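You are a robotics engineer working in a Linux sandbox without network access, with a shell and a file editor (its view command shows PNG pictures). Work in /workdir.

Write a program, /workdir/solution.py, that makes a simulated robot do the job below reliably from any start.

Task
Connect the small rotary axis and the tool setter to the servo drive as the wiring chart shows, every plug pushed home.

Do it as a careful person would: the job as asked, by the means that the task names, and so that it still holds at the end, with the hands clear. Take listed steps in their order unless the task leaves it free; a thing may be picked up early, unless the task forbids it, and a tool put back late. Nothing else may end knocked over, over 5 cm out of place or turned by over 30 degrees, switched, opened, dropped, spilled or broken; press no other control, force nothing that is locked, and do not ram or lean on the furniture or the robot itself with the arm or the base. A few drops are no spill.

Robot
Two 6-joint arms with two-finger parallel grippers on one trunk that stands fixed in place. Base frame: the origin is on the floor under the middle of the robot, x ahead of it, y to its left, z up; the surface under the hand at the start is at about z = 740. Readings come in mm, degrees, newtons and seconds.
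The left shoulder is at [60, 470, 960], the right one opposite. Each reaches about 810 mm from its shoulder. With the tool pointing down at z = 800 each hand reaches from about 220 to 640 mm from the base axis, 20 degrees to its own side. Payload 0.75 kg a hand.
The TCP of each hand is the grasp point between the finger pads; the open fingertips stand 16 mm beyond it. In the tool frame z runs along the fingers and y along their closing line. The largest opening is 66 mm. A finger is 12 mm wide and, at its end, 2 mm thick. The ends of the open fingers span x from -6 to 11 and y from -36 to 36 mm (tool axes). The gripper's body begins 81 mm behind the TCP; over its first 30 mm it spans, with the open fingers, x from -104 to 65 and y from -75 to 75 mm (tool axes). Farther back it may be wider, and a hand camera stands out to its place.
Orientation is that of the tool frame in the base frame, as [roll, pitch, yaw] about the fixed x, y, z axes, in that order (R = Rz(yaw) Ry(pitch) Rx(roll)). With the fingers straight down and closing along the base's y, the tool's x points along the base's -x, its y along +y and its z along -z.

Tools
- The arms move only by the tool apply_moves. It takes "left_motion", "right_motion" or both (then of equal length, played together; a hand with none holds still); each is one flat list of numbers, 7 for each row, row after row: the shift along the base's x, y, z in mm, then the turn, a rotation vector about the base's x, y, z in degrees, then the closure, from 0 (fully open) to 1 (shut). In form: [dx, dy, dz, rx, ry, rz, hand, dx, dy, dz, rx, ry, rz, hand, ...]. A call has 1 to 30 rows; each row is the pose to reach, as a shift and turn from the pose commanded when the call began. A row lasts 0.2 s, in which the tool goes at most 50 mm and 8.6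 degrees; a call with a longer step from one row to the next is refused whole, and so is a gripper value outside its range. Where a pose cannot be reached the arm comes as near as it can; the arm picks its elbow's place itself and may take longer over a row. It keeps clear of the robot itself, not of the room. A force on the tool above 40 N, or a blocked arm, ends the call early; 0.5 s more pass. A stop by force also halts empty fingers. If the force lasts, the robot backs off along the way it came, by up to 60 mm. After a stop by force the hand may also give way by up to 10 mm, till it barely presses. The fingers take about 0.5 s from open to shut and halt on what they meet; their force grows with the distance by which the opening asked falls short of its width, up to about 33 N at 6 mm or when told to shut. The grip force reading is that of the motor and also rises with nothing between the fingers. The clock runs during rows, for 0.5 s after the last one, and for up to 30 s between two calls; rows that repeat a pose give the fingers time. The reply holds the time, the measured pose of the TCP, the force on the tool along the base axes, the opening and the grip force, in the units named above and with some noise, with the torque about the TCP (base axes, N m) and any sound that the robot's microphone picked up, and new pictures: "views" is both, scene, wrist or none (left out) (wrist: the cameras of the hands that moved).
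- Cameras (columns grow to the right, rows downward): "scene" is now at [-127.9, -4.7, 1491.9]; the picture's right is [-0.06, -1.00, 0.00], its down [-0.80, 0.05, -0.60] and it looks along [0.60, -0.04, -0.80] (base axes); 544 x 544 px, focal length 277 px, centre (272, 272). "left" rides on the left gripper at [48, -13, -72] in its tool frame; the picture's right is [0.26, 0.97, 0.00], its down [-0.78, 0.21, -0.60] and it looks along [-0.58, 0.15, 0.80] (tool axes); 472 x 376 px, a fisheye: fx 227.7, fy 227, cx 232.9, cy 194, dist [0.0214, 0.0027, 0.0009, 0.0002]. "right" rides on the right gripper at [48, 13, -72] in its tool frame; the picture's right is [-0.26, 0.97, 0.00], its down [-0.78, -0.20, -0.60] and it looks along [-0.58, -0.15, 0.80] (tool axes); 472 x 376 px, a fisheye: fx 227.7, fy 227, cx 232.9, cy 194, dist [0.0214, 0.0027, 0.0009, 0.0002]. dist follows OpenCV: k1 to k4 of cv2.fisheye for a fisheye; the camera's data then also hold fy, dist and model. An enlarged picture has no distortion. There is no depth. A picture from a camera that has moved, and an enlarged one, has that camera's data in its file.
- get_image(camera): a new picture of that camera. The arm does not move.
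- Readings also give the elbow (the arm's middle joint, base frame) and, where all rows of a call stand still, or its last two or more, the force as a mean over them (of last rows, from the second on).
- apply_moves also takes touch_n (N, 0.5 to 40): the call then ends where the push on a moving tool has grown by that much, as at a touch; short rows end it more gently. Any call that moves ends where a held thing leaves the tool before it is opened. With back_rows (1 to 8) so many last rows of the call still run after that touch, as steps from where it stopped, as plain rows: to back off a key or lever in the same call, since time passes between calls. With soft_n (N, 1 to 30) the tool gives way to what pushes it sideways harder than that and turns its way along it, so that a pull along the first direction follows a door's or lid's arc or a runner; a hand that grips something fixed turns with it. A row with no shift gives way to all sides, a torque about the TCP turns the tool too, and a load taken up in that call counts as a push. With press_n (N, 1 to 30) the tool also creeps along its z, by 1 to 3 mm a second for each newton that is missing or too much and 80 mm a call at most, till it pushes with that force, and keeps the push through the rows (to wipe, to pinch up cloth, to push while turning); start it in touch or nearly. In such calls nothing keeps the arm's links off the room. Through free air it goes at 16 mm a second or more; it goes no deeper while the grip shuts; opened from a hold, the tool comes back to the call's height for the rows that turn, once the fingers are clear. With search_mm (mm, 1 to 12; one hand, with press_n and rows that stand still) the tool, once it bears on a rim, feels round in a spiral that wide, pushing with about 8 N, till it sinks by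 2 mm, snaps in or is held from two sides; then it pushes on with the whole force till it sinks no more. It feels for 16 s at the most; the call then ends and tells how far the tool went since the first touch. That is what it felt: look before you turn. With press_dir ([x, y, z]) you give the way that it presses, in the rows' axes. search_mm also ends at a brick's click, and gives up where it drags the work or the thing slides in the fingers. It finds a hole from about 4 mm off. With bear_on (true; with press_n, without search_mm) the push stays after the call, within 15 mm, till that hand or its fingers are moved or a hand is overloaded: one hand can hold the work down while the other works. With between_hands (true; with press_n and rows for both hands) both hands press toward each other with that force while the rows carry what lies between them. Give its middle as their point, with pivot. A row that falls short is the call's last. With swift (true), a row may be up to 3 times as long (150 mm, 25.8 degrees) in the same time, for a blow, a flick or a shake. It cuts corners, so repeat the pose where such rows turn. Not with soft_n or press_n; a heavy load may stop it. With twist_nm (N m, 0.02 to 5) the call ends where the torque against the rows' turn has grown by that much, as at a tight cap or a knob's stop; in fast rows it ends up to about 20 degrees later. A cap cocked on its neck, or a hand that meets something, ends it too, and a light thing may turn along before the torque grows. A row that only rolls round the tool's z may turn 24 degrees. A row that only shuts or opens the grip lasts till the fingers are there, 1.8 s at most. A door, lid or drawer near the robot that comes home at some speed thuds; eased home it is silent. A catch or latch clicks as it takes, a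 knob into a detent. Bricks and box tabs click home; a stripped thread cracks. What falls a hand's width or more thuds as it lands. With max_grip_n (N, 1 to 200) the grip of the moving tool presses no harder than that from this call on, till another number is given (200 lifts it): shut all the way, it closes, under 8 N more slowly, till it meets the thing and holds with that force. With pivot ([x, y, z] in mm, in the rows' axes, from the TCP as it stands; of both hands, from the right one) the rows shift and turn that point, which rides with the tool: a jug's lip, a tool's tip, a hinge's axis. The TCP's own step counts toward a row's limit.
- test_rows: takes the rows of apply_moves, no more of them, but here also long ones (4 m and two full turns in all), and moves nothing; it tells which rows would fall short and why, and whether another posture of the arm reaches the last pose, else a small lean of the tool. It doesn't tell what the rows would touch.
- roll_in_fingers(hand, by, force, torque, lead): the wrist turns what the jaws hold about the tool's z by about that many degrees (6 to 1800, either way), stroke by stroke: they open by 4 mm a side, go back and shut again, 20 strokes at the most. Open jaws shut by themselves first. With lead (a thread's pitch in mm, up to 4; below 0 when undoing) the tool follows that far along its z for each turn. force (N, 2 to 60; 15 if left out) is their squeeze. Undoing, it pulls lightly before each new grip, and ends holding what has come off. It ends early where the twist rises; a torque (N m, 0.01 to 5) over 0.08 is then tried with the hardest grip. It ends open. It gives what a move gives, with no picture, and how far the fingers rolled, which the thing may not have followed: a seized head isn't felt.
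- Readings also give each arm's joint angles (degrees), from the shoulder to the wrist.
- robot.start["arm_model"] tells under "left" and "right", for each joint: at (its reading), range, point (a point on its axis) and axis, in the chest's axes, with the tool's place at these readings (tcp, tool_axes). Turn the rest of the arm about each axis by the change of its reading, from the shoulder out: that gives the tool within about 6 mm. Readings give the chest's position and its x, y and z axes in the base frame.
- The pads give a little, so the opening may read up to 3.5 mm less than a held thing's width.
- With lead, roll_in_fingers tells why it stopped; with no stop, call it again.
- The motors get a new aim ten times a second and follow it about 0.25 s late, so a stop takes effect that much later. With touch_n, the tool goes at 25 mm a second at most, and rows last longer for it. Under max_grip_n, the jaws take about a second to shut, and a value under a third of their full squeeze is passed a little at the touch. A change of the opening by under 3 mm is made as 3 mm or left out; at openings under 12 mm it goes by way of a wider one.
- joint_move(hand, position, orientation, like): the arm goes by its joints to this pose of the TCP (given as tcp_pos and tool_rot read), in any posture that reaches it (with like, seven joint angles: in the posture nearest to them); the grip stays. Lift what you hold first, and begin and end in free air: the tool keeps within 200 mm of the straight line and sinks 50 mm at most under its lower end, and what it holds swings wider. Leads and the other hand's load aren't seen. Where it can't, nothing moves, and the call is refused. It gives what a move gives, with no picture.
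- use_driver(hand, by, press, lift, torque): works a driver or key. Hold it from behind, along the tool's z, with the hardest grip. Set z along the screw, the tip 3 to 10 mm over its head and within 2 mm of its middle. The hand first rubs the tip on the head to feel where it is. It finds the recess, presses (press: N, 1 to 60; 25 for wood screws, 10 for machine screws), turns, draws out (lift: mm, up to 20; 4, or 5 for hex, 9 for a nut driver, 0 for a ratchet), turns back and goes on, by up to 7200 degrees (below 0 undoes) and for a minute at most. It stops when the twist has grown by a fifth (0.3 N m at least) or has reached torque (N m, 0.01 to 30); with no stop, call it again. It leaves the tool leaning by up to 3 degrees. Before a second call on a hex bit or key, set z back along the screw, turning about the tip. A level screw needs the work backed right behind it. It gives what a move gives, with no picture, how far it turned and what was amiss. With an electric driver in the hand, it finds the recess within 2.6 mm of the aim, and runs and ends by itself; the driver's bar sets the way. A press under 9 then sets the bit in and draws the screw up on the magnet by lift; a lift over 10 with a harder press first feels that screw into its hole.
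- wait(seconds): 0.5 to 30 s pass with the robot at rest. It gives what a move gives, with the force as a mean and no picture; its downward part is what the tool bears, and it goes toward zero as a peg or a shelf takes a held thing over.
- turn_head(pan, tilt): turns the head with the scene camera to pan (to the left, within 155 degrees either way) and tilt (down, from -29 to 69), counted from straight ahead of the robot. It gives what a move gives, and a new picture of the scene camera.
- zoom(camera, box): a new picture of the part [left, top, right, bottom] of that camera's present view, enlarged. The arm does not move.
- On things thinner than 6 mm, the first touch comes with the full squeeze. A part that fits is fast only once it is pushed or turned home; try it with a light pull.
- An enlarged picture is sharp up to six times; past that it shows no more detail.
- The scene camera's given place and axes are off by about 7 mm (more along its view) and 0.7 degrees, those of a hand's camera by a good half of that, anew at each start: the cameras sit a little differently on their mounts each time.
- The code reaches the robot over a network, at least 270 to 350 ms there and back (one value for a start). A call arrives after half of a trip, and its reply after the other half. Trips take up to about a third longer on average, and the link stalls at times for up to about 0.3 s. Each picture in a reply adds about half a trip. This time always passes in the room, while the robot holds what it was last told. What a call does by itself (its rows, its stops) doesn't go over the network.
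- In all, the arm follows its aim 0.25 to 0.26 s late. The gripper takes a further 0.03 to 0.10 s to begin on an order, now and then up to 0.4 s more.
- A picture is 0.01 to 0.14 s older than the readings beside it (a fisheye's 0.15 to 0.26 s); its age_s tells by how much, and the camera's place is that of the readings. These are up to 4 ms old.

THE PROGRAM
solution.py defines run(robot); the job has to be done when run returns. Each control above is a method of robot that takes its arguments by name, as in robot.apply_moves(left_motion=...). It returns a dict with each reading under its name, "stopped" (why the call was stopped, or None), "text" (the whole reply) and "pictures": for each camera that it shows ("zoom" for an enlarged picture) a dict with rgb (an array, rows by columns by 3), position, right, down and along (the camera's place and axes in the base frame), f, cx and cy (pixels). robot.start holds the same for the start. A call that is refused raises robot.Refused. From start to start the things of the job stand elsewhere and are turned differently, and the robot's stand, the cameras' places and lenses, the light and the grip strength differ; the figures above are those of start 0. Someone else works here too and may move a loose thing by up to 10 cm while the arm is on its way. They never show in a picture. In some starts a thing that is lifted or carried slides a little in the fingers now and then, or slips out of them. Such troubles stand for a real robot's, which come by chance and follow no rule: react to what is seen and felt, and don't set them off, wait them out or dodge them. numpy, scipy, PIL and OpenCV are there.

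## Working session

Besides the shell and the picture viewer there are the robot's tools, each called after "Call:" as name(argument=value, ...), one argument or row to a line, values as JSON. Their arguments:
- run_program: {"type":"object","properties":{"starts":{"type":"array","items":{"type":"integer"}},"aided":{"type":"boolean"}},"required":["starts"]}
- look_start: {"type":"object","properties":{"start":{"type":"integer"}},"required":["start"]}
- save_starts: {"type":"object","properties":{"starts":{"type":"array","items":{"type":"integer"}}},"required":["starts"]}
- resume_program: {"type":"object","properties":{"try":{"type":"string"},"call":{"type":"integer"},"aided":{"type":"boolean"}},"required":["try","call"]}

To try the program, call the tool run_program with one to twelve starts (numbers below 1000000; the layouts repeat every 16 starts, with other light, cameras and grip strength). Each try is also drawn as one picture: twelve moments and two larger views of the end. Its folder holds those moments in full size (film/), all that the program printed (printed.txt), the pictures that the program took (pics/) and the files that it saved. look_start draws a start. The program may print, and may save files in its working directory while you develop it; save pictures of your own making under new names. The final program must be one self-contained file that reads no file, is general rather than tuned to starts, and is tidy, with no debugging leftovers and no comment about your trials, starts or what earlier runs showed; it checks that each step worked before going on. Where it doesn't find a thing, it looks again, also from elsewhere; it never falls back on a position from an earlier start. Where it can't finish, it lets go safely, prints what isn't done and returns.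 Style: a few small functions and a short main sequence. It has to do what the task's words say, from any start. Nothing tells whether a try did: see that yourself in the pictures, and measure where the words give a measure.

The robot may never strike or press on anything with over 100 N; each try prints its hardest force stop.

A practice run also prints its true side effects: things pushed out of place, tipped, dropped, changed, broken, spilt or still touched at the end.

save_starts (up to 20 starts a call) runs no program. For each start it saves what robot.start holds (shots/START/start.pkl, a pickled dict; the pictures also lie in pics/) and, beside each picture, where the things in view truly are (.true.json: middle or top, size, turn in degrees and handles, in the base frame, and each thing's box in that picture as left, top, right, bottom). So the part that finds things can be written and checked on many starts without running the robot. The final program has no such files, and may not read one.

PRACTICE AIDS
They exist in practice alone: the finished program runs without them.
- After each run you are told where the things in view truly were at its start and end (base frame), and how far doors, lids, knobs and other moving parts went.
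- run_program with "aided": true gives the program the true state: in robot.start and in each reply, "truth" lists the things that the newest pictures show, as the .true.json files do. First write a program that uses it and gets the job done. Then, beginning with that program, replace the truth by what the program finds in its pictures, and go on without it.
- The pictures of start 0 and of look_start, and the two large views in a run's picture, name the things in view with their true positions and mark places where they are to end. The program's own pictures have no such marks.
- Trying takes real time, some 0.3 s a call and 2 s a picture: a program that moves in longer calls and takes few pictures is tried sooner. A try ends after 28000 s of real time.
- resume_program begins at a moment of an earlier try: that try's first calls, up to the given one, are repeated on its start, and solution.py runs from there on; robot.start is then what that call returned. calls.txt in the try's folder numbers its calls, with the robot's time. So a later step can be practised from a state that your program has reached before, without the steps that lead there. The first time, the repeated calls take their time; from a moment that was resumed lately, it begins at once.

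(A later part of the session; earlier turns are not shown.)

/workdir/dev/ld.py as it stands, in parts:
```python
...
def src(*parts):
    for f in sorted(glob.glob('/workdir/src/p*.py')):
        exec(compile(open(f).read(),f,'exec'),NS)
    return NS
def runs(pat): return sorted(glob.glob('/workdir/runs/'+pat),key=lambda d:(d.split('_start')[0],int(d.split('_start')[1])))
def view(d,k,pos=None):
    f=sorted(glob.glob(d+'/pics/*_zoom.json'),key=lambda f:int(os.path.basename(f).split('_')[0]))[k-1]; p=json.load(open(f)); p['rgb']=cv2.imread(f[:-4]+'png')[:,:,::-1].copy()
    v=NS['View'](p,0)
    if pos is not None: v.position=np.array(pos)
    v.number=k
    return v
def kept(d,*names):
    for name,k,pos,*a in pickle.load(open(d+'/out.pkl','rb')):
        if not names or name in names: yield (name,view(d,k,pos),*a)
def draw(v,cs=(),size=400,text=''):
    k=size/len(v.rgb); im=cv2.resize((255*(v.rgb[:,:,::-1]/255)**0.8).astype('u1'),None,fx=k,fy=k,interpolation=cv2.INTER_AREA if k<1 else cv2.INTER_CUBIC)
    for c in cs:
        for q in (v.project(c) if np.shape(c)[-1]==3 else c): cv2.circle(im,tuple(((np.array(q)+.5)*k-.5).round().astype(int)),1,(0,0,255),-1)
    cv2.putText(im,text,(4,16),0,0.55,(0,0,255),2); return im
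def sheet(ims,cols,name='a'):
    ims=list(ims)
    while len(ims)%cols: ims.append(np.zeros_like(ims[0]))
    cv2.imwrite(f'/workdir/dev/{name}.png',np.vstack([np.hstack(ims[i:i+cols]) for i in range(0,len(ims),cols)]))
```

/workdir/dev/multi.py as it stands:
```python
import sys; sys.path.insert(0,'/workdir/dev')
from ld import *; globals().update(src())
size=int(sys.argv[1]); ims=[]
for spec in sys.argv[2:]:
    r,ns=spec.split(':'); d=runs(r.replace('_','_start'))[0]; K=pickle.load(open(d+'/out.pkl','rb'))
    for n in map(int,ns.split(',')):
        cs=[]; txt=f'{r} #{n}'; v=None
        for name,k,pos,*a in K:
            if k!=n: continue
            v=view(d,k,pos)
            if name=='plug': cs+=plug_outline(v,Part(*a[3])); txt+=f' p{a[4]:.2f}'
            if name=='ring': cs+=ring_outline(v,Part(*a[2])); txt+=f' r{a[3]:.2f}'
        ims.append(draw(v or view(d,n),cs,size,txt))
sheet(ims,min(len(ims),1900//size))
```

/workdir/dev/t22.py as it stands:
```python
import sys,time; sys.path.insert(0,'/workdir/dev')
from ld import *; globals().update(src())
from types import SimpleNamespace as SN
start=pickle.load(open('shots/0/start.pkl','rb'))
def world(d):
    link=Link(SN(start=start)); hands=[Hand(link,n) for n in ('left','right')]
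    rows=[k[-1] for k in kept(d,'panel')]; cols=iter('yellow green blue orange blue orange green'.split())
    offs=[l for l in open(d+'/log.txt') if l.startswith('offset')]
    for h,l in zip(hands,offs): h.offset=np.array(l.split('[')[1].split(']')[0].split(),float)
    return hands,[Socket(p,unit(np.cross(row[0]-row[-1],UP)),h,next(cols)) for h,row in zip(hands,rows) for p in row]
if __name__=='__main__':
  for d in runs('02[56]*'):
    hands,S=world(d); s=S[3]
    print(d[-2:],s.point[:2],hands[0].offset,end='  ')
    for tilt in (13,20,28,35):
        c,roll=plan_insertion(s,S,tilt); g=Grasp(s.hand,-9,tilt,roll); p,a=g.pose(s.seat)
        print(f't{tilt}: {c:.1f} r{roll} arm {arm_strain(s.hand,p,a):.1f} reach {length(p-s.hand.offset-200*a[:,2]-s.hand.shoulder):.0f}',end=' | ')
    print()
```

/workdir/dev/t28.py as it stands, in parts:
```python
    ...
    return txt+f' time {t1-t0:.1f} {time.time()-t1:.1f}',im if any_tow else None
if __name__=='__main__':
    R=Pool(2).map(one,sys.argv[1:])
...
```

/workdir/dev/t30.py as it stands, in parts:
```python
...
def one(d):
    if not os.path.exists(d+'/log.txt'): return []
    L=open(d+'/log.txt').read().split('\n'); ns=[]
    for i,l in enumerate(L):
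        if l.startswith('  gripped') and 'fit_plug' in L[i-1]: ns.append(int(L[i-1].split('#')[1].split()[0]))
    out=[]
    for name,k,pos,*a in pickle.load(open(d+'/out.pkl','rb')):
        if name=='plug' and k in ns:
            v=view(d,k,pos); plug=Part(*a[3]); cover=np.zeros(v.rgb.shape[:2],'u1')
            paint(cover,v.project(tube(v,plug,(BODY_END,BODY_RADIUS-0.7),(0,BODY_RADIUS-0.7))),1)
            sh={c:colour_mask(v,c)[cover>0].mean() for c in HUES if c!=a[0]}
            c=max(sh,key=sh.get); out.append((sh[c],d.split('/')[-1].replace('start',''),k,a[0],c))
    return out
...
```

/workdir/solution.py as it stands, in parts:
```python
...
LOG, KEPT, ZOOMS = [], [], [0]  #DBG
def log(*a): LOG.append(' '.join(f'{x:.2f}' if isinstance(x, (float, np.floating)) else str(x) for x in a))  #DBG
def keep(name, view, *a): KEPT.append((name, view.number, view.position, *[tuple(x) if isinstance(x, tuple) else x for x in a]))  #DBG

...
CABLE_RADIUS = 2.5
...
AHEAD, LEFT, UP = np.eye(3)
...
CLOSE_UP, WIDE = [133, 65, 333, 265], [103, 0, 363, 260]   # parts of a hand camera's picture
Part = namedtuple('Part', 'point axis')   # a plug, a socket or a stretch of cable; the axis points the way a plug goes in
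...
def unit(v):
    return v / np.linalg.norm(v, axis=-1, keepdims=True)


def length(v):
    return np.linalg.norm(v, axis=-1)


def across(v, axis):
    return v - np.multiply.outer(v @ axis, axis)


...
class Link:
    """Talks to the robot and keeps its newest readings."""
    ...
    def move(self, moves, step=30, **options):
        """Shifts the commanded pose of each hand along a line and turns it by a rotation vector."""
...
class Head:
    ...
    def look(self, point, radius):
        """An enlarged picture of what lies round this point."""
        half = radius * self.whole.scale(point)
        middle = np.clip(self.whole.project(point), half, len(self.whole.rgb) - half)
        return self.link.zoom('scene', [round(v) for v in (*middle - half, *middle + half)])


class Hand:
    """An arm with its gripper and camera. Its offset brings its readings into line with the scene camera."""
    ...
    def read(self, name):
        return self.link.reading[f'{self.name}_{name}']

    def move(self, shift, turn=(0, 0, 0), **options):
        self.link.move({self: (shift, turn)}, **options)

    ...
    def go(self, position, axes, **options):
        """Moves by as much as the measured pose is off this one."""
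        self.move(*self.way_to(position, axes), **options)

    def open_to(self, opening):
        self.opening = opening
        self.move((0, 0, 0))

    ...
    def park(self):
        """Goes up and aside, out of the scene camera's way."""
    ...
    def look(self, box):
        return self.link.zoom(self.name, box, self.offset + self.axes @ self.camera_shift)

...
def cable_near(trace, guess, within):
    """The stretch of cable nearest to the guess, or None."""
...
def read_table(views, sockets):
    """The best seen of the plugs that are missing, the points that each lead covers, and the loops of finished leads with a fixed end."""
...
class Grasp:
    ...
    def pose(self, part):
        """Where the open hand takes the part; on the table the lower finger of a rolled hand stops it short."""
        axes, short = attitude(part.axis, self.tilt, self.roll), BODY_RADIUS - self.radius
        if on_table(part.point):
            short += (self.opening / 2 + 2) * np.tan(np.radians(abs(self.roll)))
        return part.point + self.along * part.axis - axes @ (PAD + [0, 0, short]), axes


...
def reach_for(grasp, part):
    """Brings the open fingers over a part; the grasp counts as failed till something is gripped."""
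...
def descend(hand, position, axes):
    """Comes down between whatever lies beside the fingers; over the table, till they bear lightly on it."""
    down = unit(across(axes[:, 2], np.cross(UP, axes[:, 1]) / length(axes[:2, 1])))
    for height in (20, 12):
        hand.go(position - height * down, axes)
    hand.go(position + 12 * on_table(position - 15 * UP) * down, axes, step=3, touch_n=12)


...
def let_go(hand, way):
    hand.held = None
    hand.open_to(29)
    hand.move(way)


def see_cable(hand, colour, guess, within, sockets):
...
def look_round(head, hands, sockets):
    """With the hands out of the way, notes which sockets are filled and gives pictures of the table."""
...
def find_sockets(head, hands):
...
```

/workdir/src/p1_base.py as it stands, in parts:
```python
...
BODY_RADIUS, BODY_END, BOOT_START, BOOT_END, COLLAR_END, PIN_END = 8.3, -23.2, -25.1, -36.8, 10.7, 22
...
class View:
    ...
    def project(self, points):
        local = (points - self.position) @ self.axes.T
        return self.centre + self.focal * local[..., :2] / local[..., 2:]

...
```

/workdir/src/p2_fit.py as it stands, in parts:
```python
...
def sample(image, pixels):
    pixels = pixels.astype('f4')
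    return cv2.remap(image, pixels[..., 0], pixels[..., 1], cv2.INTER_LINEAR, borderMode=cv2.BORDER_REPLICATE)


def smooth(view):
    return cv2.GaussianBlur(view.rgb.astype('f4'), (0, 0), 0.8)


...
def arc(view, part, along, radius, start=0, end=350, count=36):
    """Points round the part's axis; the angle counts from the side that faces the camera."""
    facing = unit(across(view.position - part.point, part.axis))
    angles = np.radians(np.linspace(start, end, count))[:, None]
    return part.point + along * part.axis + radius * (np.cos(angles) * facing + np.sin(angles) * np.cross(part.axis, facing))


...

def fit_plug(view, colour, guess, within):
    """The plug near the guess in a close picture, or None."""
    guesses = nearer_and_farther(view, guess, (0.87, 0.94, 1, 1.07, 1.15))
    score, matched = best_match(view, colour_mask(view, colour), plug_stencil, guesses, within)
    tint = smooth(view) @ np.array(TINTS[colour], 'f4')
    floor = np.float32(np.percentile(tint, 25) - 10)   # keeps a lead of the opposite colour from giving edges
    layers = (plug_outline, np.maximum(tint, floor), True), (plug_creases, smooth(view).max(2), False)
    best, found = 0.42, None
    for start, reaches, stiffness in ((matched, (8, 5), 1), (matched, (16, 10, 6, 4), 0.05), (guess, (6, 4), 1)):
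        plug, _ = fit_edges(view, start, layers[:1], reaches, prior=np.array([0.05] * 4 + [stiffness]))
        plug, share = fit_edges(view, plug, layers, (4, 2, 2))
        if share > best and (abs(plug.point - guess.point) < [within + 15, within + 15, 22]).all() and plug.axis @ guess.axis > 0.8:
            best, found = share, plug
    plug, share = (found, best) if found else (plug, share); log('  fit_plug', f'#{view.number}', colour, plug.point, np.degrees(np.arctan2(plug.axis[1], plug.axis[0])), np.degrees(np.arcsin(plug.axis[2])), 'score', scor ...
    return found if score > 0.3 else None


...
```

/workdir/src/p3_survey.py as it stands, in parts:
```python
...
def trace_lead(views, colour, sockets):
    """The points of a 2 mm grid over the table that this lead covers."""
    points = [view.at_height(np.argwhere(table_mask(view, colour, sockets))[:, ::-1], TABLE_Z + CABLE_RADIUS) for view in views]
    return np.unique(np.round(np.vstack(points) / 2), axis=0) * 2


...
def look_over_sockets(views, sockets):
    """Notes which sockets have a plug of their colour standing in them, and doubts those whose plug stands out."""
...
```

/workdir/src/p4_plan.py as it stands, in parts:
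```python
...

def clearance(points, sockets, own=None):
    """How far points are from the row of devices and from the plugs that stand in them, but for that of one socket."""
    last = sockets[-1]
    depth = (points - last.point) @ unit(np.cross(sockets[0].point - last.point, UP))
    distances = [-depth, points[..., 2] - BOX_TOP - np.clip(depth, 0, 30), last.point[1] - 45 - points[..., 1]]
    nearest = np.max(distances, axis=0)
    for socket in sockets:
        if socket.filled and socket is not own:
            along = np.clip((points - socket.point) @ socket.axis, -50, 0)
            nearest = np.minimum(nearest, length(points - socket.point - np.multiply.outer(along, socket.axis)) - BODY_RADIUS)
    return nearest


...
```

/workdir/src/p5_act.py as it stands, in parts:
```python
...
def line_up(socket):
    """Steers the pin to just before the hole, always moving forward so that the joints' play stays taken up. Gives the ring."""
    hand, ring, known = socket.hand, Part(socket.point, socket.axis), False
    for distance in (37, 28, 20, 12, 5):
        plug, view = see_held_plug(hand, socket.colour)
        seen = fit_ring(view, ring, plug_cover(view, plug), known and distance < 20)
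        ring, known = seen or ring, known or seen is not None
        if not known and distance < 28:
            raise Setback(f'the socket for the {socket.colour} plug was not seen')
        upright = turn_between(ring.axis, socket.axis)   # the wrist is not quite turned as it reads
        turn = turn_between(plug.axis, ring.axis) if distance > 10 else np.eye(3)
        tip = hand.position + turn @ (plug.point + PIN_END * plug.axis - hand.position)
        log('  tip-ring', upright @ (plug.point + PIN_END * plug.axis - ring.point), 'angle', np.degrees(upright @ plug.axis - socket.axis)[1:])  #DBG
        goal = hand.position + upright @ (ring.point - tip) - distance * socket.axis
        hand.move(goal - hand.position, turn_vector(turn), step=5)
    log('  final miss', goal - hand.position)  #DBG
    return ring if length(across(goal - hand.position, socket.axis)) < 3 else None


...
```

View /workdir/dev/a.png

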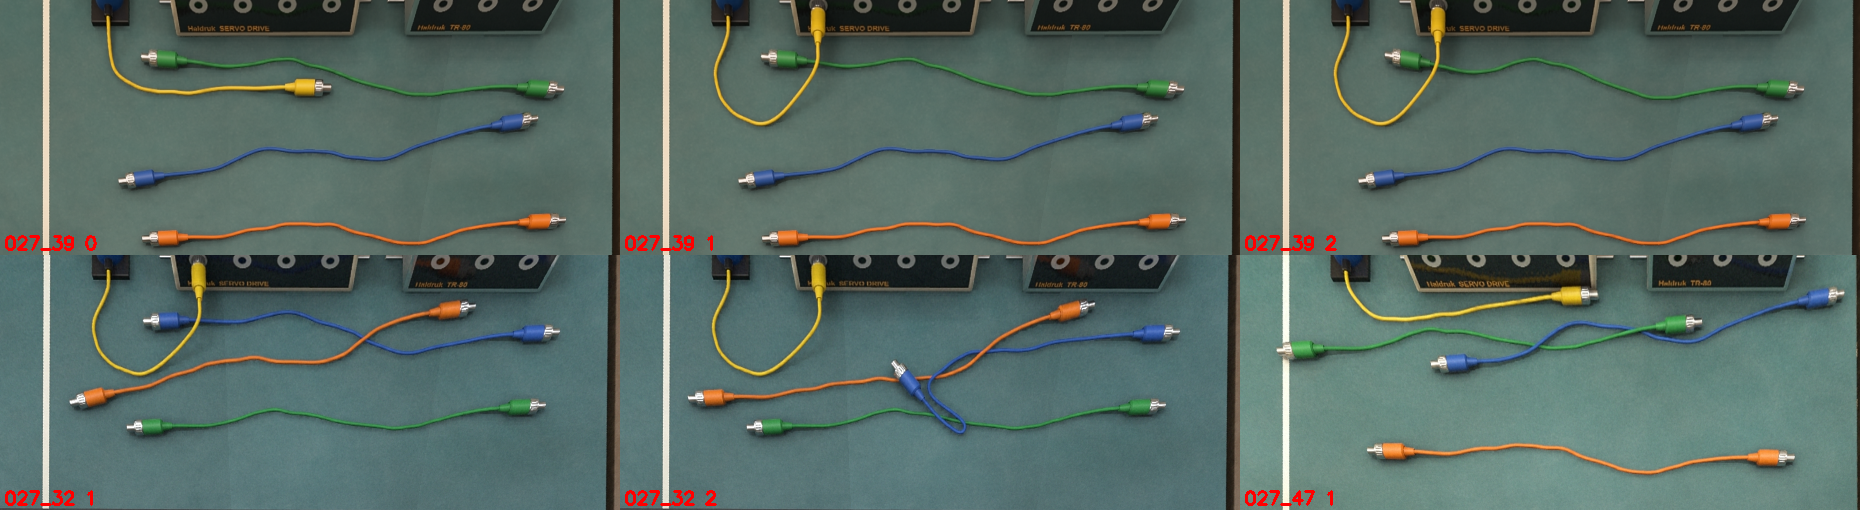

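```bash
cd /workdir; cat dev/build.sh; cp -r src dev/src_027; cat > dev/x_pinch.py <<'E'

def run(robot):
    link = Link(robot)
    head, hands = Head(link), [Hand(link, 'left'), Hand(link, 'right')]
    sockets = find_sockets(head, hands)
    res = []
    try:
        table = read_table(look_round(head, hands, sockets), sockets)
        for hand, y in zip(hands, (30, -170)):
            tr = table.traces['blue']; pt = tr[abs(tr[:, 1] - y) < 3].mean(0)
            cable = cable_near(tr, Part(pt, -hand.side * LEFT), 10)
            for tilt, roll in ((15, 24), (0, 30), (30, 30)):
                for variant in 'BCDE':
                    grasp = Grasp(hand, 0, tilt, roll * hand.side, CABLE_RADIUS)
                    try:
                        log('TEST', hand.name, tilt, roll, variant)
                        reach_for(grasp, cable)
                        cable = see_cable(hand, 'blue', cable, 30, sockets)
                        position, axes = grasp.pose(cable)
                        hand.go(position + [-12, 0, 30], axes)
                        descend(hand, grasp.pose(see_cable(hand, 'blue', cable, 12, sockets))[0], axes)
                        z0 = hand.position[2]
                        down = unit(across(axes[:, 2], np.cross(UP, axes[:, 1]) / length(axes[:2, 1])))
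                        if variant == 'B':
                            hand.open_to(11); hand.move(16 * down, step=3, touch_n=12); hand.opening = 0; hand.move(4 * down)
                        if variant == 'C':
                            hand.opening = 11; hand.move(6 * down); hand.opening = 0; hand.move(4 * down)
                        if variant == 'D':
                            hand.opening = 11; hand.move(-6 * UP); hand.opening = 0; hand.move(-6 * UP)
                        if variant == 'E':
                            hand.open_to(11); hand.move((0, 0, 0), press_n=3, press_dir=[0, 0, -1]); hand.opening = 0; hand.move((0, 0, 0), press_n=3, press_dir=[0, 0, -1])
                        st, z1, g1, f = link.reading['stopped'], hand.position[2], hand.gap, hand.force[2]
                        hand.move(45 * UP, step=10)
                        res.append(f'{hand.name} t{tilt} r{roll} {variant}: sank {z0 - z1:.1f} gap {g1} Fz {f} then {hand.gap} {st or ""}'[:110])
                        hand.move(-50 * UP, step=5, touch_n=12)
                        let_go(hand, 100 * UP)
                    except Setback as s:
                        res.append(f'{variant} {s}')
            hand.park()
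    except Exception: print(traceback.format_exc())
    print('\n'.join(res)); open('log.txt', 'w').write('\n'.join(LOG) + '\n'); pickle.dump(KEPT, open('out.pkl', 'wb'))
E
dev/build.sh; cp solution.py dev/good_027.py; cat dev/x_pinch.py >> solution.py
```

```text
#!/bin/bash
cd /workdir
if [ "$1" = final ]; then cat src/p*.py | grep -v '#DBG' > solution.py; else cat src/p*.py > solution.py; fi
python3 -c "import ast;ast.parse(open('solution.py').read())" && wc -l solution.py
1165 solution.py
```

Call:
run_program(
  starts=[39],
  aided=true,
)

```text
start 39: the program ran to its end; ended at 519 s after 340 calls; force stops 0; side effects: none; picture: runs/028_start39/film.png
truly, at the start (base frame, mm): orange lead middle [250.0, -103.0, 743.0]; orange plug middle [240.0, 139.0, 748.0], turned 2.0 degrees; orange plug middle [260.0, -345.0, 748.0], turned 2.0 degrees; green lead middle [451.0, -101.0, 743.0]; green plug middle [471.0, 141.0, 748.0], turned -5.0 degrees; green plug middle [430.0, -343.0, 748.0], turned -5.0 degrees; blue lead middle [352.0, -70.0, 743.0]; blue plug middle [316.0, 170.0, 748.0], turned 8.0 degrees; blue plug middle [388.0, -310.0, 748.0], turned 8.0 degrees; yellow lead middle [449.0, 120.0, 744.0]; yellow plug middle [433.0, -47.0, 748.0], turned -1.0 degrees; wiring chart middle [727.0, -32.0, 873.0], turned -93.0 degrees
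truly, at the end (base frame, mm): orange lead middle [250.0, -103.0, 743.0]; orange plug middle [240.0, 139.0, 748.0], turned 2.0 degrees; orange plug middle [260.0, -345.0, 748.0], turned 2.0 degrees; green lead middle [451.0, -101.0, 743.0]; green plug middle [471.0, 141.0, 748.0], turned -5.0 degrees; green plug middle [430.0, -343.0, 748.0], turned -5.0 degrees; blue lead middle [379.0, -63.0, 747.0]; blue plug middle [347.0, 174.0, 749.0], turned -169.0 degrees; blue plug middle [385.0, -304.0, 749.0], turned -14.0 degrees; yellow lead middle [449.0, 120.0, 744.0]; yellow plug middle [433.0, -47.0, 748.0], turned -1.0 degrees; stepped top jaw middle [343.0, 445.0, 760.0], turned 3.0 degrees; master jaw middle [335.0, 530.0, 759.0], turned -6.0 degrees; stepped top jaw middle [428.0, 445.0, 760.0], turned -4.0 degrees; master jaw middle [420.0, 530.0, 759.0], turned 7.0 degrees; rest pad middle [377.0, -727.0, 761.0], turned -90.0 degrees
left t15 r24 B: sank 1.5 gap 0.0 Fz 2.6 then 0.0 
left t15 r24 C: sank 1.6 gap 0.0 Fz 3.4 then 0.0 
left t15 r24 D: sank 1.5 gap 0.0 Fz 7.4 then 0.0 
left t15 r24 E: sank -0.2 gap 0.0 Fz 0.7 then 0.0 
left t0 r30 B: sank 4.2 gap 0.0 Fz 6.7 then 0.0 
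left t0 r30 C: sank 0.9 gap 0.0 Fz 0.9 then 0.0 
left t0 r30 D: sank 4.0 gap 0.0 Fz 0.5 then 0.0 
left t0 r30 E: sank 0.2 gap 0.0 Fz 0.9 then 0.0 
left t30 r30 B: sank 0.5 gap 0.0 Fz 1.2 then 0.0 
left t30 r30 C: sank 0.7 gap 0.0 Fz 2.0 then 0.0 
left t30 r30 D: sank 1.0 gap 0.0 Fz -0.4 then 0.0 
left t30 r30 E: sank 0.4 gap 0.0 Fz 1.3 then 0.0 
right t15 r24 B: sank 1.4 gap 2.6 Fz 1.9 then 2.6 
right t15 r24 C: sank 1.7 gap 1.7 Fz 1.7 then 1.7 
right t15 r24 D: sank 4.0 gap 2.3 Fz 12.4 then 2.3 
right t15 r24 E: sank 3.5 gap 2.3 Fz 9.3 then 2.0 
right t0 r30 B: sank 1.8 gap 2.3 Fz 1.4 then 2.3 
right t0 r30 C: sank 4.5 gap 2.0 Fz 3.5 then 2.0 
right t0 r30 D: sank 4.3 gap 2.0 Fz 7.2 then 2.0 
right t0 r30 E: sank 4.3 gap 2.3 Fz 10.1 then 2.3 
right t30 r30 B: sank 2.2 gap 2.6 Fz 1.2 then 2.6 
C the right hand did not get there
D the right hand did not get there
E the right hand did not get there
```

```bash
cd /workdir; grep -A15 '^TEST' runs/028_start39/log.txt | cut -c1-150 | sed -n '1,30p;66,80p'; grep 'fingertips' runs/028_start39/log.txt; cat > dev/t31.py <<'E'
import sys; sys.path.insert(0,'/workdir/dev')
from ld import *; globals().update(src())
d=runs(sys.argv[1])[0]; K=list(kept(d,'cable')); ims=[]
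for i in map(int,sys.argv[2].split(',')):
    _,v,c=K[i]; c=Part(*c); ims.append(draw(v,[c.point+np.outer(np.linspace(-10,10,11),c.axis)],470,f'{i} #{v.number}'))
sheet(ims,4)
E
python3 dev/t31.py 028_start39 0,1,2,3,8,9,24,25
```

```text
TEST left 15 24 B
    l t: 43.9 by [  19.1 -439.4 -219. ] [ 16.1 -27.2 -66.6] p [303.4  34.6 869.7] F [-0.9  3.5  0.8] gap 20.60 0.00
    l t: 45.5 by [ 16.5  -6.6 -59.6] [ 0.1 -0.1 -0.1] p [318.   25.4 810.3] F [-0.2  1.7  1.1] gap 20.60 0.00
  cable #14 [348.1  29.1 742. ] -64.02
    l t: 47.1 by [ 10.    1.9 -20.2] [-0.2  0.2 -0.3] p [327.2  27.4 790.9] F [-1.2  1.4  1.6] gap 20.60 0.10
  cable #15 [347.9  29.  742. ] -63.79
    l t: 48.7 by [  5.3  -3.8 -12.5] [-0.2 -0.1 -0. ] p [331.8  23.3 778. ] F [-0.5  2.9  2.4] gap 20.60 0.20
    l t: 49.8 by [ 3.7  1.7 -6.9] [-0.3 -0.   0. ] p [336.7  22.  773.3] F [-0.9 -0.1  2. ] gap 20.60 0.00
    l t: 52.7 by [  7.5   7.3 -24.1] [0.6 0.2 0.1] p [341.5  26.  758.7] F [-1.   1.6  4. ] gap 20.30 0.00 stopped in row 9 (left hand): the force on 
    l t: 54.0 by [0. 0. 0.] [0. 0. 0.] p [341.4  25.6 758.7] F [-0.7 -0.5  0.5] gap 11.30 0.00
    l t: 56.5 by [  5.9   2.9 -14.6] [0. 0. 0.] p [346.2  24.6 757. ] F [-0.1  1.2  1.2] gap 11.00 0.00 stopped in row 6 (left hand): the force on the
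    l t: 58.0 by [ 1.5  0.7 -3.7] [0. 0. 0.] p [346.8  23.5 757.2] F [-1.3  0.8  2.6] gap 0.00 25.40
    l t: 59.9 by [ 0.  0. 45.] [0. 0. 0.] p [345.5  26.9 785. ] F [ 0.4 -1.1 -2. ] gap 0.00 25.60
    l t: 63.0 by [ -0.  -0. -50.] [0. 0. 0.] p [348.9  23.7 757.7] F [-2.5  2.8  4.9] gap 0.00 25.70
    l t: 65.2 by [0. 0. 0.] [0. 0. 0.] p [355.8  25.6 763.1] F [1.8 4.9 7.7] gap 27.80 0.20
    l t: 66.9 by [  0.   0. 100.] [0. 0. 0.] p [347.8  28.2 832.6] F [ 0.2  1.1 -1.9] gap 29.00 0.00
TEST left 15 24 C
    l t: 68.3 by [-47.8  -0.9  37.5] [0.4 0.  0.2] p [303.   22.3 876.2] F [ 2.  -3.4 -1.2] gap 20.00 0.10
    l t: 69.8 by [ 15.    5.  -66.1] [0.4 0.7 0.3] p [315.8  25.4 829.5] F [ 0.  -0.7  1.2] gap 20.00 0.10
  cable #16 [341.2  26.4 742. ] -68.85
    l t: 71.7 by [  5.1  -0.1 -39.4] [ 1.4  0.5 -5.1] p [320.7  25.9 790. ] F [0.1 0.1 1.4] gap 20.00 0.00
  cable #17 [340.5  26.1 742. ] -67.82
    l t: 73.3 by [  4.   -4.  -11.6] [ 0.3 -0.1 -0.1] p [322.6  25.1 775.5] F [-1.7  2.4  1.2] gap 20.00 0.10
    l t: 74.4 by [ 5.1 -2.  -4.4] [-0.4 -0.4  0.1] p [327.2  23.2 770.8] F [-1.3  2.7  1.1] gap 20.00 0.10
    l t: 76.9 by [  9.6   3.4 -21.6] [-0.3 -0.3 -0.1] p [334.9  22.9 758.6] F [ 0.8 -1.4  3.3] gap 19.40 0.10 stopped in row 8 (left hand): the force 
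    l t: 78.2 by [ 2.3  0.9 -5.5] [0. 0. 0.] p [334.4  22.9 757.8] F [-0.6 -0.6  0.4] gap 10.70 0.00
    l t: 79.8 by [ 1.5  0.6 -3.7] [0. 0. 0.] p [335.6  23.  757. ] F [-1.7  0.8  3.4] gap 0.00 25.20
    l t: 81.6 by [ 0.  0. 45.] [0. 0. 0.] p [333.4  27.8 781. ] F [ 0.9 -1.9 -1.9] gap 0.00 26.00
    l t: 85.1 by [ -0.  -0. -50.] [0. 0. 0.] p [336.8  23.5 757.3] F [-0.4  0.7  5.6] gap 0.00 25.70 stopped in row 11 (left hand): the force on the t
    l t: 86.7 by [0. 0. 0.] [0. 0. 0.] p [343.   24.7 762.8] F [1.4 2.6 8.3] gap 28.10 0.10
  cable #22 [315.3  17.7 742. ] -68.93
    l t: 136.5 by [  4.3  -1.7 -25.2] [-0.2  0.5  9. ] p [295.4  13.7 786.4] F [-1.2  3.6  1.1] gap 20.00 0.00
  cable #23 [314.6  17.4 742. ] -66.67
    l t: 138.2 by [ 1.5 -7.1 -8.7] [-0.2 -0.2  0.7] p [297.6   8.  776.9] F [-1.3  4.1  1.1] gap 20.00 0.00
    l t: 139.3 by [ 3.   0.  -6.1] [-0.2 -0.1 -0.2] p [299.4   7.1 771.3] F [-1.1  2.9  2.3] gap 20.00 0.00
    l t: 142.4 by [ 12.4   5.2 -21.3] [-0.1 -0.  -0.4] p [308.1   8.5 757. ] F [-0.7  2.2  4. ] gap 19.70 0.10 stopped in row 9 (left hand): the force
    l t: 143.8 by [0. 0. 0.] [0. 0. 0.] p [308.    8.4 757. ] F [ 0.3 -0.8  0.7] gap 10.70 0.10
    l t: 145.8 by [  7.5   2.9 -13.9] [0. 0. 0.] p [312.2   7.1 754.6] F [-4.5  3.3  7.4] gap 10.70 0.00
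    l t: 146.9 by [ 1.9  0.7 -3.5] [0. 0. 0.] p [314.6   6.7 752.8] F [-3.9  1.8  6.7] gap 0.00 25.60
    l t: 148.7 by [ 0.  0. 45.] [0. 0. 0.] p [316.3  13.  772.1] F [ 1.4 -3.7 -2.5] gap 0.00 26.20
    l t: 152.0 by [ -0.  -0. -50.] [0. 0. 0.] p [318.    9.6 753.2] F [-0.5 -1.3  6.7] gap 0.00 26.20 stopped in row 11 (left hand): the force on the 
    l t: 153.8 by [0. 0. 0.] [0. 0. 0.] p [326.5  12.9 758.9] F [2.  5.6 9.3] gap 27.80 0.00
    l t: 155.5 by [  0.   0. 100.] [0. 0. 0.] p [317.4  14.4 837.2] F [ 0.   0.3 -2.8] gap 29.00 0.00
TEST left 0 30 C
    l t: 157.0 by [-50.8  -3.6  33.2] [-1.4 -0.3 -0. ] p [270.1   6.1 875.1] F [ 1.3 -5.1 -0.7] gap 20.00 0.00
  fingertips left [ 1.1 -4.5  1.9] 0.41
  fingertips right [ 3.4 -2.3  0.4] 0.85
```

View /workdir/dev/a.png

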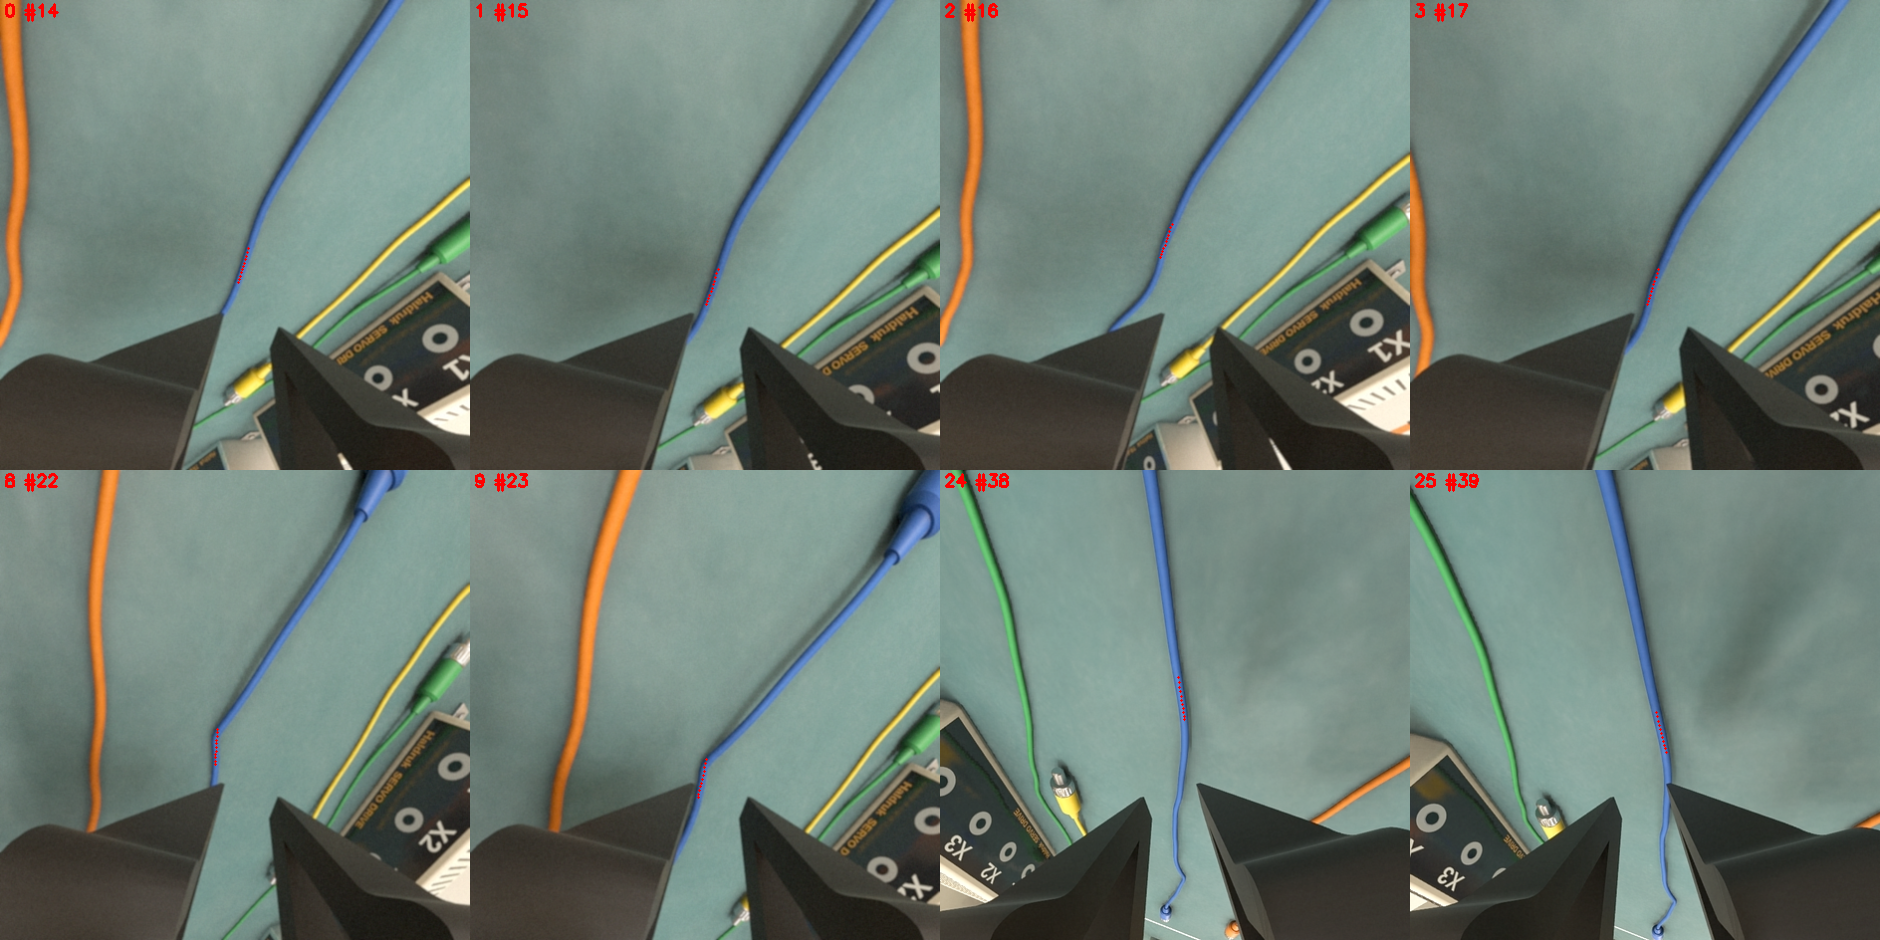

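```bash
cd /workdir; python3 - <<'E'
s=open('dev/x_pinch.py').read()
s=s.replace("for variant in 'BCDE':","for variant in 'D':").replace("((15, 24), (0, 30), (30, 30))","((15, 24), (0, 30), (0, 0))")
s=s.replace("z0 = hand.position[2]","z0 = hand.position[2]; keep('close', hand.look(CLOSE_UP), cable)")
s=s.replace("hand.opening = 11; hand.move(-6 * UP); hand.opening = 0; hand.move(-6 * UP)","hand.opening = 11; hand.move(-6 * UP); keep('close', hand.look(CLOSE_UP), cable); hand.opening = 0; hand.move(-6 * UP); keep('close', hand.look(CLOSE_UP), cable)")
open('dev/x_pinch2.py','w').write(s)
E
dev/build.sh; cat dev/x_pinch2.py >> solution.py
```

```text
1165 solution.py
```

Call:
run_program(
  starts=[39],
  aided=true,
)

```text
start 39: the program ran to its end; ended at 194 s after 130 calls; force stops 0; side effects: none; picture: runs/029_start39/film.png
truly, at the start (base frame, mm): orange lead middle [250.0, -103.0, 743.0]; orange plug middle [240.0, 139.0, 748.0], turned 2.0 degrees; orange plug middle [260.0, -345.0, 748.0], turned 2.0 degrees; green lead middle [451.0, -101.0, 743.0]; green plug middle [471.0, 141.0, 748.0], turned -5.0 degrees; green plug middle [430.0, -343.0, 748.0], turned -5.0 degrees; blue lead middle [352.0, -70.0, 743.0]; blue plug middle [316.0, 170.0, 748.0], turned 8.0 degrees; blue plug middle [388.0, -310.0, 748.0], turned 8.0 degrees; yellow lead middle [449.0, 120.0, 744.0]; yellow plug middle [433.0, -47.0, 748.0], turned -1.0 degrees; wiring chart middle [727.0, -32.0, 873.0], turned -93.0 degrees
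truly, at the end (base frame, mm): orange lead middle [250.0, -103.0, 743.0]; orange plug middle [240.0, 139.0, 748.0], turned 2.0 degrees; orange plug middle [260.0, -345.0, 748.0], turned 2.0 degrees; green lead middle [451.0, -101.0, 743.0]; green plug middle [471.0, 141.0, 748.0], turned -5.0 degrees; green plug middle [430.0, -343.0, 748.0], turned -5.0 degrees; blue lead middle [351.0, -63.0, 744.0]; blue plug middle [323.0, 180.0, 749.0], turned -177.0 degrees; blue plug middle [385.0, -305.0, 749.0], turned 6.0 degrees; yellow lead middle [449.0, 120.0, 744.0]; yellow plug middle [433.0, -47.0, 748.0], turned -1.0 degrees; stepped top jaw middle [343.0, 445.0, 760.0], turned 3.0 degrees; master jaw middle [335.0, 530.0, 759.0], turned -6.0 degrees; stepped top jaw middle [428.0, 445.0, 760.0], turned -4.0 degrees; master jaw middle [420.0, 530.0, 759.0], turned 7.0 degrees; master jaw middle [505.0, 530.0, 759.0], turned 0.0 degrees
left t15 r24 D: sank 1.9 gap 0.0 Fz 5.1 then 0.0 
left t0 r30 D: sank 5.1 gap 0.0 Fz 4.2 then 0.0 
left t0 r0 D: sank 0.2 gap 2.3 Fz 11.7 then 2.3 
right t15 r24 D: sank 2.3 gap 0.0 Fz 11.2 then 0.0 
right t0 r30 D: sank 4.2 gap 2.9 Fz 6.2 then 2.6 
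right t0 r0 D: sank -0.2 gap 2.3 Fz 18.3 then 2.0
```

```bash
cd /workdir; cat > dev/t32.py <<'E'
import sys; sys.path.insert(0,'/workdir/dev')
from ld import *; globals().update(src())
d=runs(sys.argv[1])[0]; ims=[]
for i,(_,v,c) in enumerate(kept(d,'close')):
    c=Part(*c); ims.append(draw(v,[c.point+np.outer(np.linspace(-10,10,11),c.axis)],315,f'{i} #{v.number}'))
sheet(ims,6)
E
python3 dev/t32.py 029_start39
```

```text
(no output)
```

View /workdir/dev/a.png

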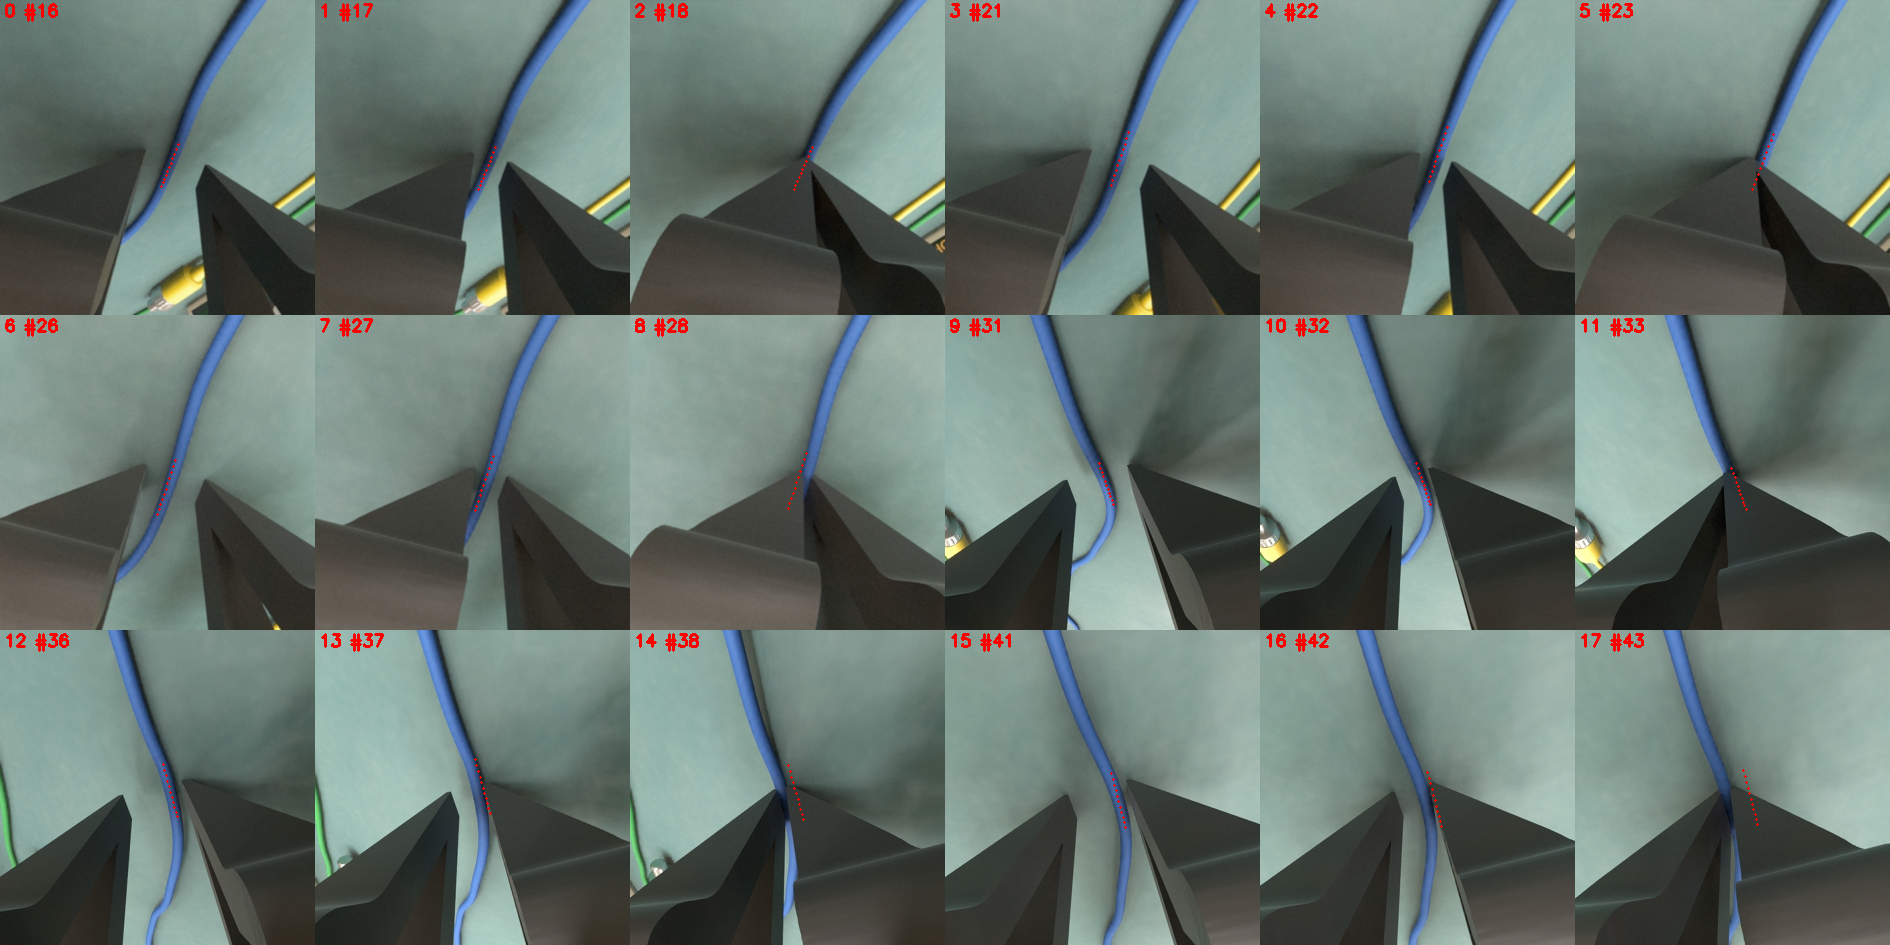

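```bash
cd /workdir; cat > dev/t33.py <<'E'
import sys; sys.path.insert(0,'/workdir/dev')
from t22 import *
for spec in sys.argv[1:]:
    r,n=spec.split(':'); d=runs(r.replace('_','_start'))[0]; hands,S=world(d)
    K=[x for x in pickle.load(open(d+'/out.pkl','rb')) if x[0]=='table' and x[2][2]>1300][3*int(n):3*int(n)+3]
    V=[view(d,k,pos) for _,k,pos in K]; look_over_sockets(V,S)
    t=trace_lead(V,'yellow',S); t=t[t[:,1]<S[0].point[1]-20]; c=clearance(t,S)
    print(spec,len(t),'clearance',np.percentile(c,[0,50,90,100]) if len(t) else '', 'y',(t[:,1].min()-S[0].point[1]) if len(t) else '')
E
python3 dev/t33.py 027_39:1 027_32:1 027_45:3 026_34:3 026_36:2 026_37:2 026_41:3 026_44:3 025_19:2 025_20:2
for d in runs/027_*; do echo $d; grep '^TOW\|  loose\|SETBACK\|^PLUG' $d/log.txt | awk '/^TOW/{print; c=$2; f=1; next} /SETBACK/{if(f)print "    fail"; next} /^PLUG/{f=0;next} {if(f&&$2==c) print "      ",$0}' | cut -c1-150; done
```

```text
027_39:1 28 clearance [-8.5 -4.6 -4.4 -4. ] y -348.86688160234263
027_32:1 15 clearance [-8.3 -6.3 -6.2 -5.5] y -282.7935508584895
027_45:3 66 clearance [-7.3 -6.1 -5.2 -4.3] y -336.8765006277255
026_34:3 84 clearance [ -6.  144.1 156.1 158.1] y -342.39436641851063
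026_36:2 1088 clearance [ -7.8 316.3 328.3 330.4] y -528.1396020332568
026_37:2 349 clearance [ -8.4 110.5 118.4 125.9] y -364.2733827942876
026_41:3 47 clearance [ -8.5  -4.1  -3.8 236.1] y -539.8619337586225
026_44:3 39 clearance [ -7.2  -4.9 191.2 278. ] y -532.5796249210588
025_19:2 71 clearance [ -5.7 225.6 267.7 272.4] y -407.25757309352855
runs/027_start32
TOW blue [465.1 135.5 748.3] right at [467.9  42.3 742. ] 91.56 tilt 15 roll -24 by [-150 -128    0] -50.00
         loose blue [ 447.4 -355.8  748.3] -90 0.88
         loose blue [392.7 -25.2 748.3] 36 0.88
runs/027_start39
TOW green [475.8 132.  748.3] right at [473.4  11.6 742. ] 101.68 tilt 15 roll -24 by [-150 -128    0] -50.00
    fail
         loose green [ 435.5 -367.3  748.3] -96 0.93
         loose green [476.8 127.6 748.3] 78 0.92
TOW green [476.8 127.6 748.3] right at [463.1  35.8 742. ] 91.21 tilt 15 roll -30 by [-125 -128    0] -25.00
    fail
         loose green [ 438.5 -369.3  748.3] -96 0.94
         loose green [478.3 129.7 748.3] 84 0.93
TOW green [478.3 129.7 748.3] right at [478.8 -18.1 742. ] 101.48 tilt 15 roll -24 by [-150 -160    0] -25.00
         loose green [478.9 127.3 748.3] 84 0.93
         loose green [ 437.4 -371.2  748.3] -90 0.92
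TOW green [478.9 127.3 748.3] right at [473.8 -20.6 742. ] 94.02 tilt 15 roll -24 by [-150 -128    0] -25.00
    fail
         loose green [ 437.4 -370.5  748.3] -90 0.93
         loose green [479.2 127.1 748.3] 84 0.93
TOW green [479.2 127.1 748.3] left at [474.   33.9 742. ] -90.00 tilt 15 roll 24 by [-125 -128    0] -25.00
         loose green [ 434.3 -369.9  748.3] -96 0.93
         loose green [477.6 130.5 748.3] 78 0.92
TOW green [477.6 130.5 748.3] left at [469.5  10.5 742. ] -82.84 tilt 30 roll 24 by [-125 -128    0] 0.00
    fail
         loose green [ 434.3 -370.1  748.3] -96 0.93
         loose green [477.6 130.5 748.3] 78 0.91
TOW green [477.8 131.6 748.3] right at [474.2 -43.6 742. ] 75.74 tilt 15 roll -18 by [-125 -160    0] 0.00
         loose green [373.3   9.6 748.3] 90 0.90
         loose green [ 447.1 -398.9  748.3] -66 0.89
runs/027_start45
TOW blue [338.4 164.1 748.3] left at [290.4 151.4 742. ] 37.46 tilt 0 roll 0 by [-50 -32   0] 0.00
         loose blue [281.  155.  748.3] 36 0.91
runs/027_start47
TOW yellow [541.6  72.  748.3] left at [543.3 136.9 742. ] -73.01 tilt 15 roll 30 by [-100   32    0] 0.00
    fail
         loose yellow [540.7  70.5 748.3] -90 0.81
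TOW yellow [540.7  70.5 748.3] left at [541.8 135.8 742. ] -78.15 tilt 0 roll 30 by [-100   32    0] 0.00
         loose yellow [489.  118.1 748.3] -48 0.93
TOW green [504.7 -55.9 748.3] left at [475.8  61.6 742. ] -74.01 tilt 30 roll 0 by [-75   0   0] 0.00
         loose green [474.3 434.8 748.3] 90 0.93
         loose green [493.1 -20.4 748.3] -36 0.90
TOW blue [ 539.9 -252.4  748.3] right at [ 526.3 -203.2  742. ] -66.53 tilt 0 roll 24 by [-100    0    0] 0.00
         loose blue [366.9 187.6 748.3] 114 0.94
         loose blue [ 437.2 -253.5  748.3] -72 0.92Traceback (most recent call last):
  File "/workdir/dev/t33.py", line 4, in <module>
    r,n=spec.split(':'); d=runs(r.replace('_','_start'))[0]; hands,S=world(d)
                           ~~~~~~~~~~~~~~~~~~~~~~~~~~~~~^^^
IndexError: list index out of range
```

```bash
cd /workdir; cat > dev/t30.py <<'E'
import sys; sys.path.insert(0,'/workdir/dev')
from ld import *; globals().update(src())
import re
from multiprocessing import Pool
def one(d):
    if not os.path.exists(d+'/log.txt'): return []
    L=open(d+'/log.txt').read().split('\n'); ns=[]
    for i,l in enumerate(L):
        if l.startswith('  gripped') and 'fit_plug' in L[i-1]: ns.append(int(L[i-1].split('#')[1].split()[0]))
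    out=[]
    for name,k,pos,*a in pickle.load(open(d+'/out.pkl','rb')):
        if name=='plug' and k in ns:
            v=view(d,k,pos); plug=Part(*a[3])
            back=np.array([arc(v,plug,along,BODY_RADIUS,-60,60) for along in range(-22,0)])
            hue,s,val=cv2.cvtColor(sample(smooth(v),v.project(back)),cv2.COLOR_RGB2HSV).T
            out.append((np.mean((abs(hue-np.median(hue))>20)&(s>0.35)&(s*val>25)),d.split('/')[-1].replace('start',''),k,a[0]))
    return out
if __name__=='__main__':
    R=sorted(sum(Pool(2).map(one,runs('02[3-7]*')),[]),reverse=True); print(len(R))
    for r in R[:10]: print(f'{r[0]:.3f}',*r[1:])
    os.system('python3 dev/multi.py 380 '+' '.join(f'{r[1]}:{r[2]}' for r in R[:10]))
    F=[]
    for d in runs('02[5-7]*'):
        on=False
        for l in open(d+'/log.txt'):
            if l.startswith('  gripped'): on=True
            elif l.startswith(('  tip-ring','SETBACK','PLUG','TOW')): on=False
            elif l.startswith('  held'): on=True
            elif on and ' F [' in l: F.append((round(np.linalg.norm(np.array(l.split(' F [')[1].split(']')[0].split(),float)),1),d[-11:]))
    F.sort(reverse=True); print(len(F),F[:24])
E
python3 dev/t30.py
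```

```text
175
0.405 025_26 44 blue
0.232 027_45 135 blue
0.033 026_46 114 green
0.023 026_45 160 blue
0.009 025_17 66 green
0.006 027_39 63 green
0.004 026_34 113 green
0.003 026_38 40 green
0.000 027_47 153 orange
0.000 027_47 149 orange
842 [(np.float64(28.0), '027_start45'), (np.float64(24.7), '026_start45'), (np.float64(23.2), '026_start36'), (np.float64(18.5), '026_start46'), (np.float64(16.9), '026_start45'), (np.float64(16.8), '026_start44'), (np.float64(15.5), '026_start36'), (np.float64(14.6), '026_start37'), (np.float64(13.8), '026_start47'), (np.float64(12.6), '026_start32'), (np.float64(12.5), '026_start47'), (np.float64(11.7), '026_start36'), (np.float64(9.9), '026_start43'), (np.float64(8.6), '026_start47'), (np.float64(8.3), '026_start36'), (np.float64(8.0), '026_start43'), (np.float64(7.8), '026_start37'), (np.float64(7.2), '026_start37'), (np.float64(7.1), '026_start43'), (np.float64(7.1), '026_start38'), (np.float64(7.1), '026_start34'), (np.float64(7.0), '026_start39'), (np.float64(6.9), '026_start47'), (np.float64(6.9), '026_start39')]
```

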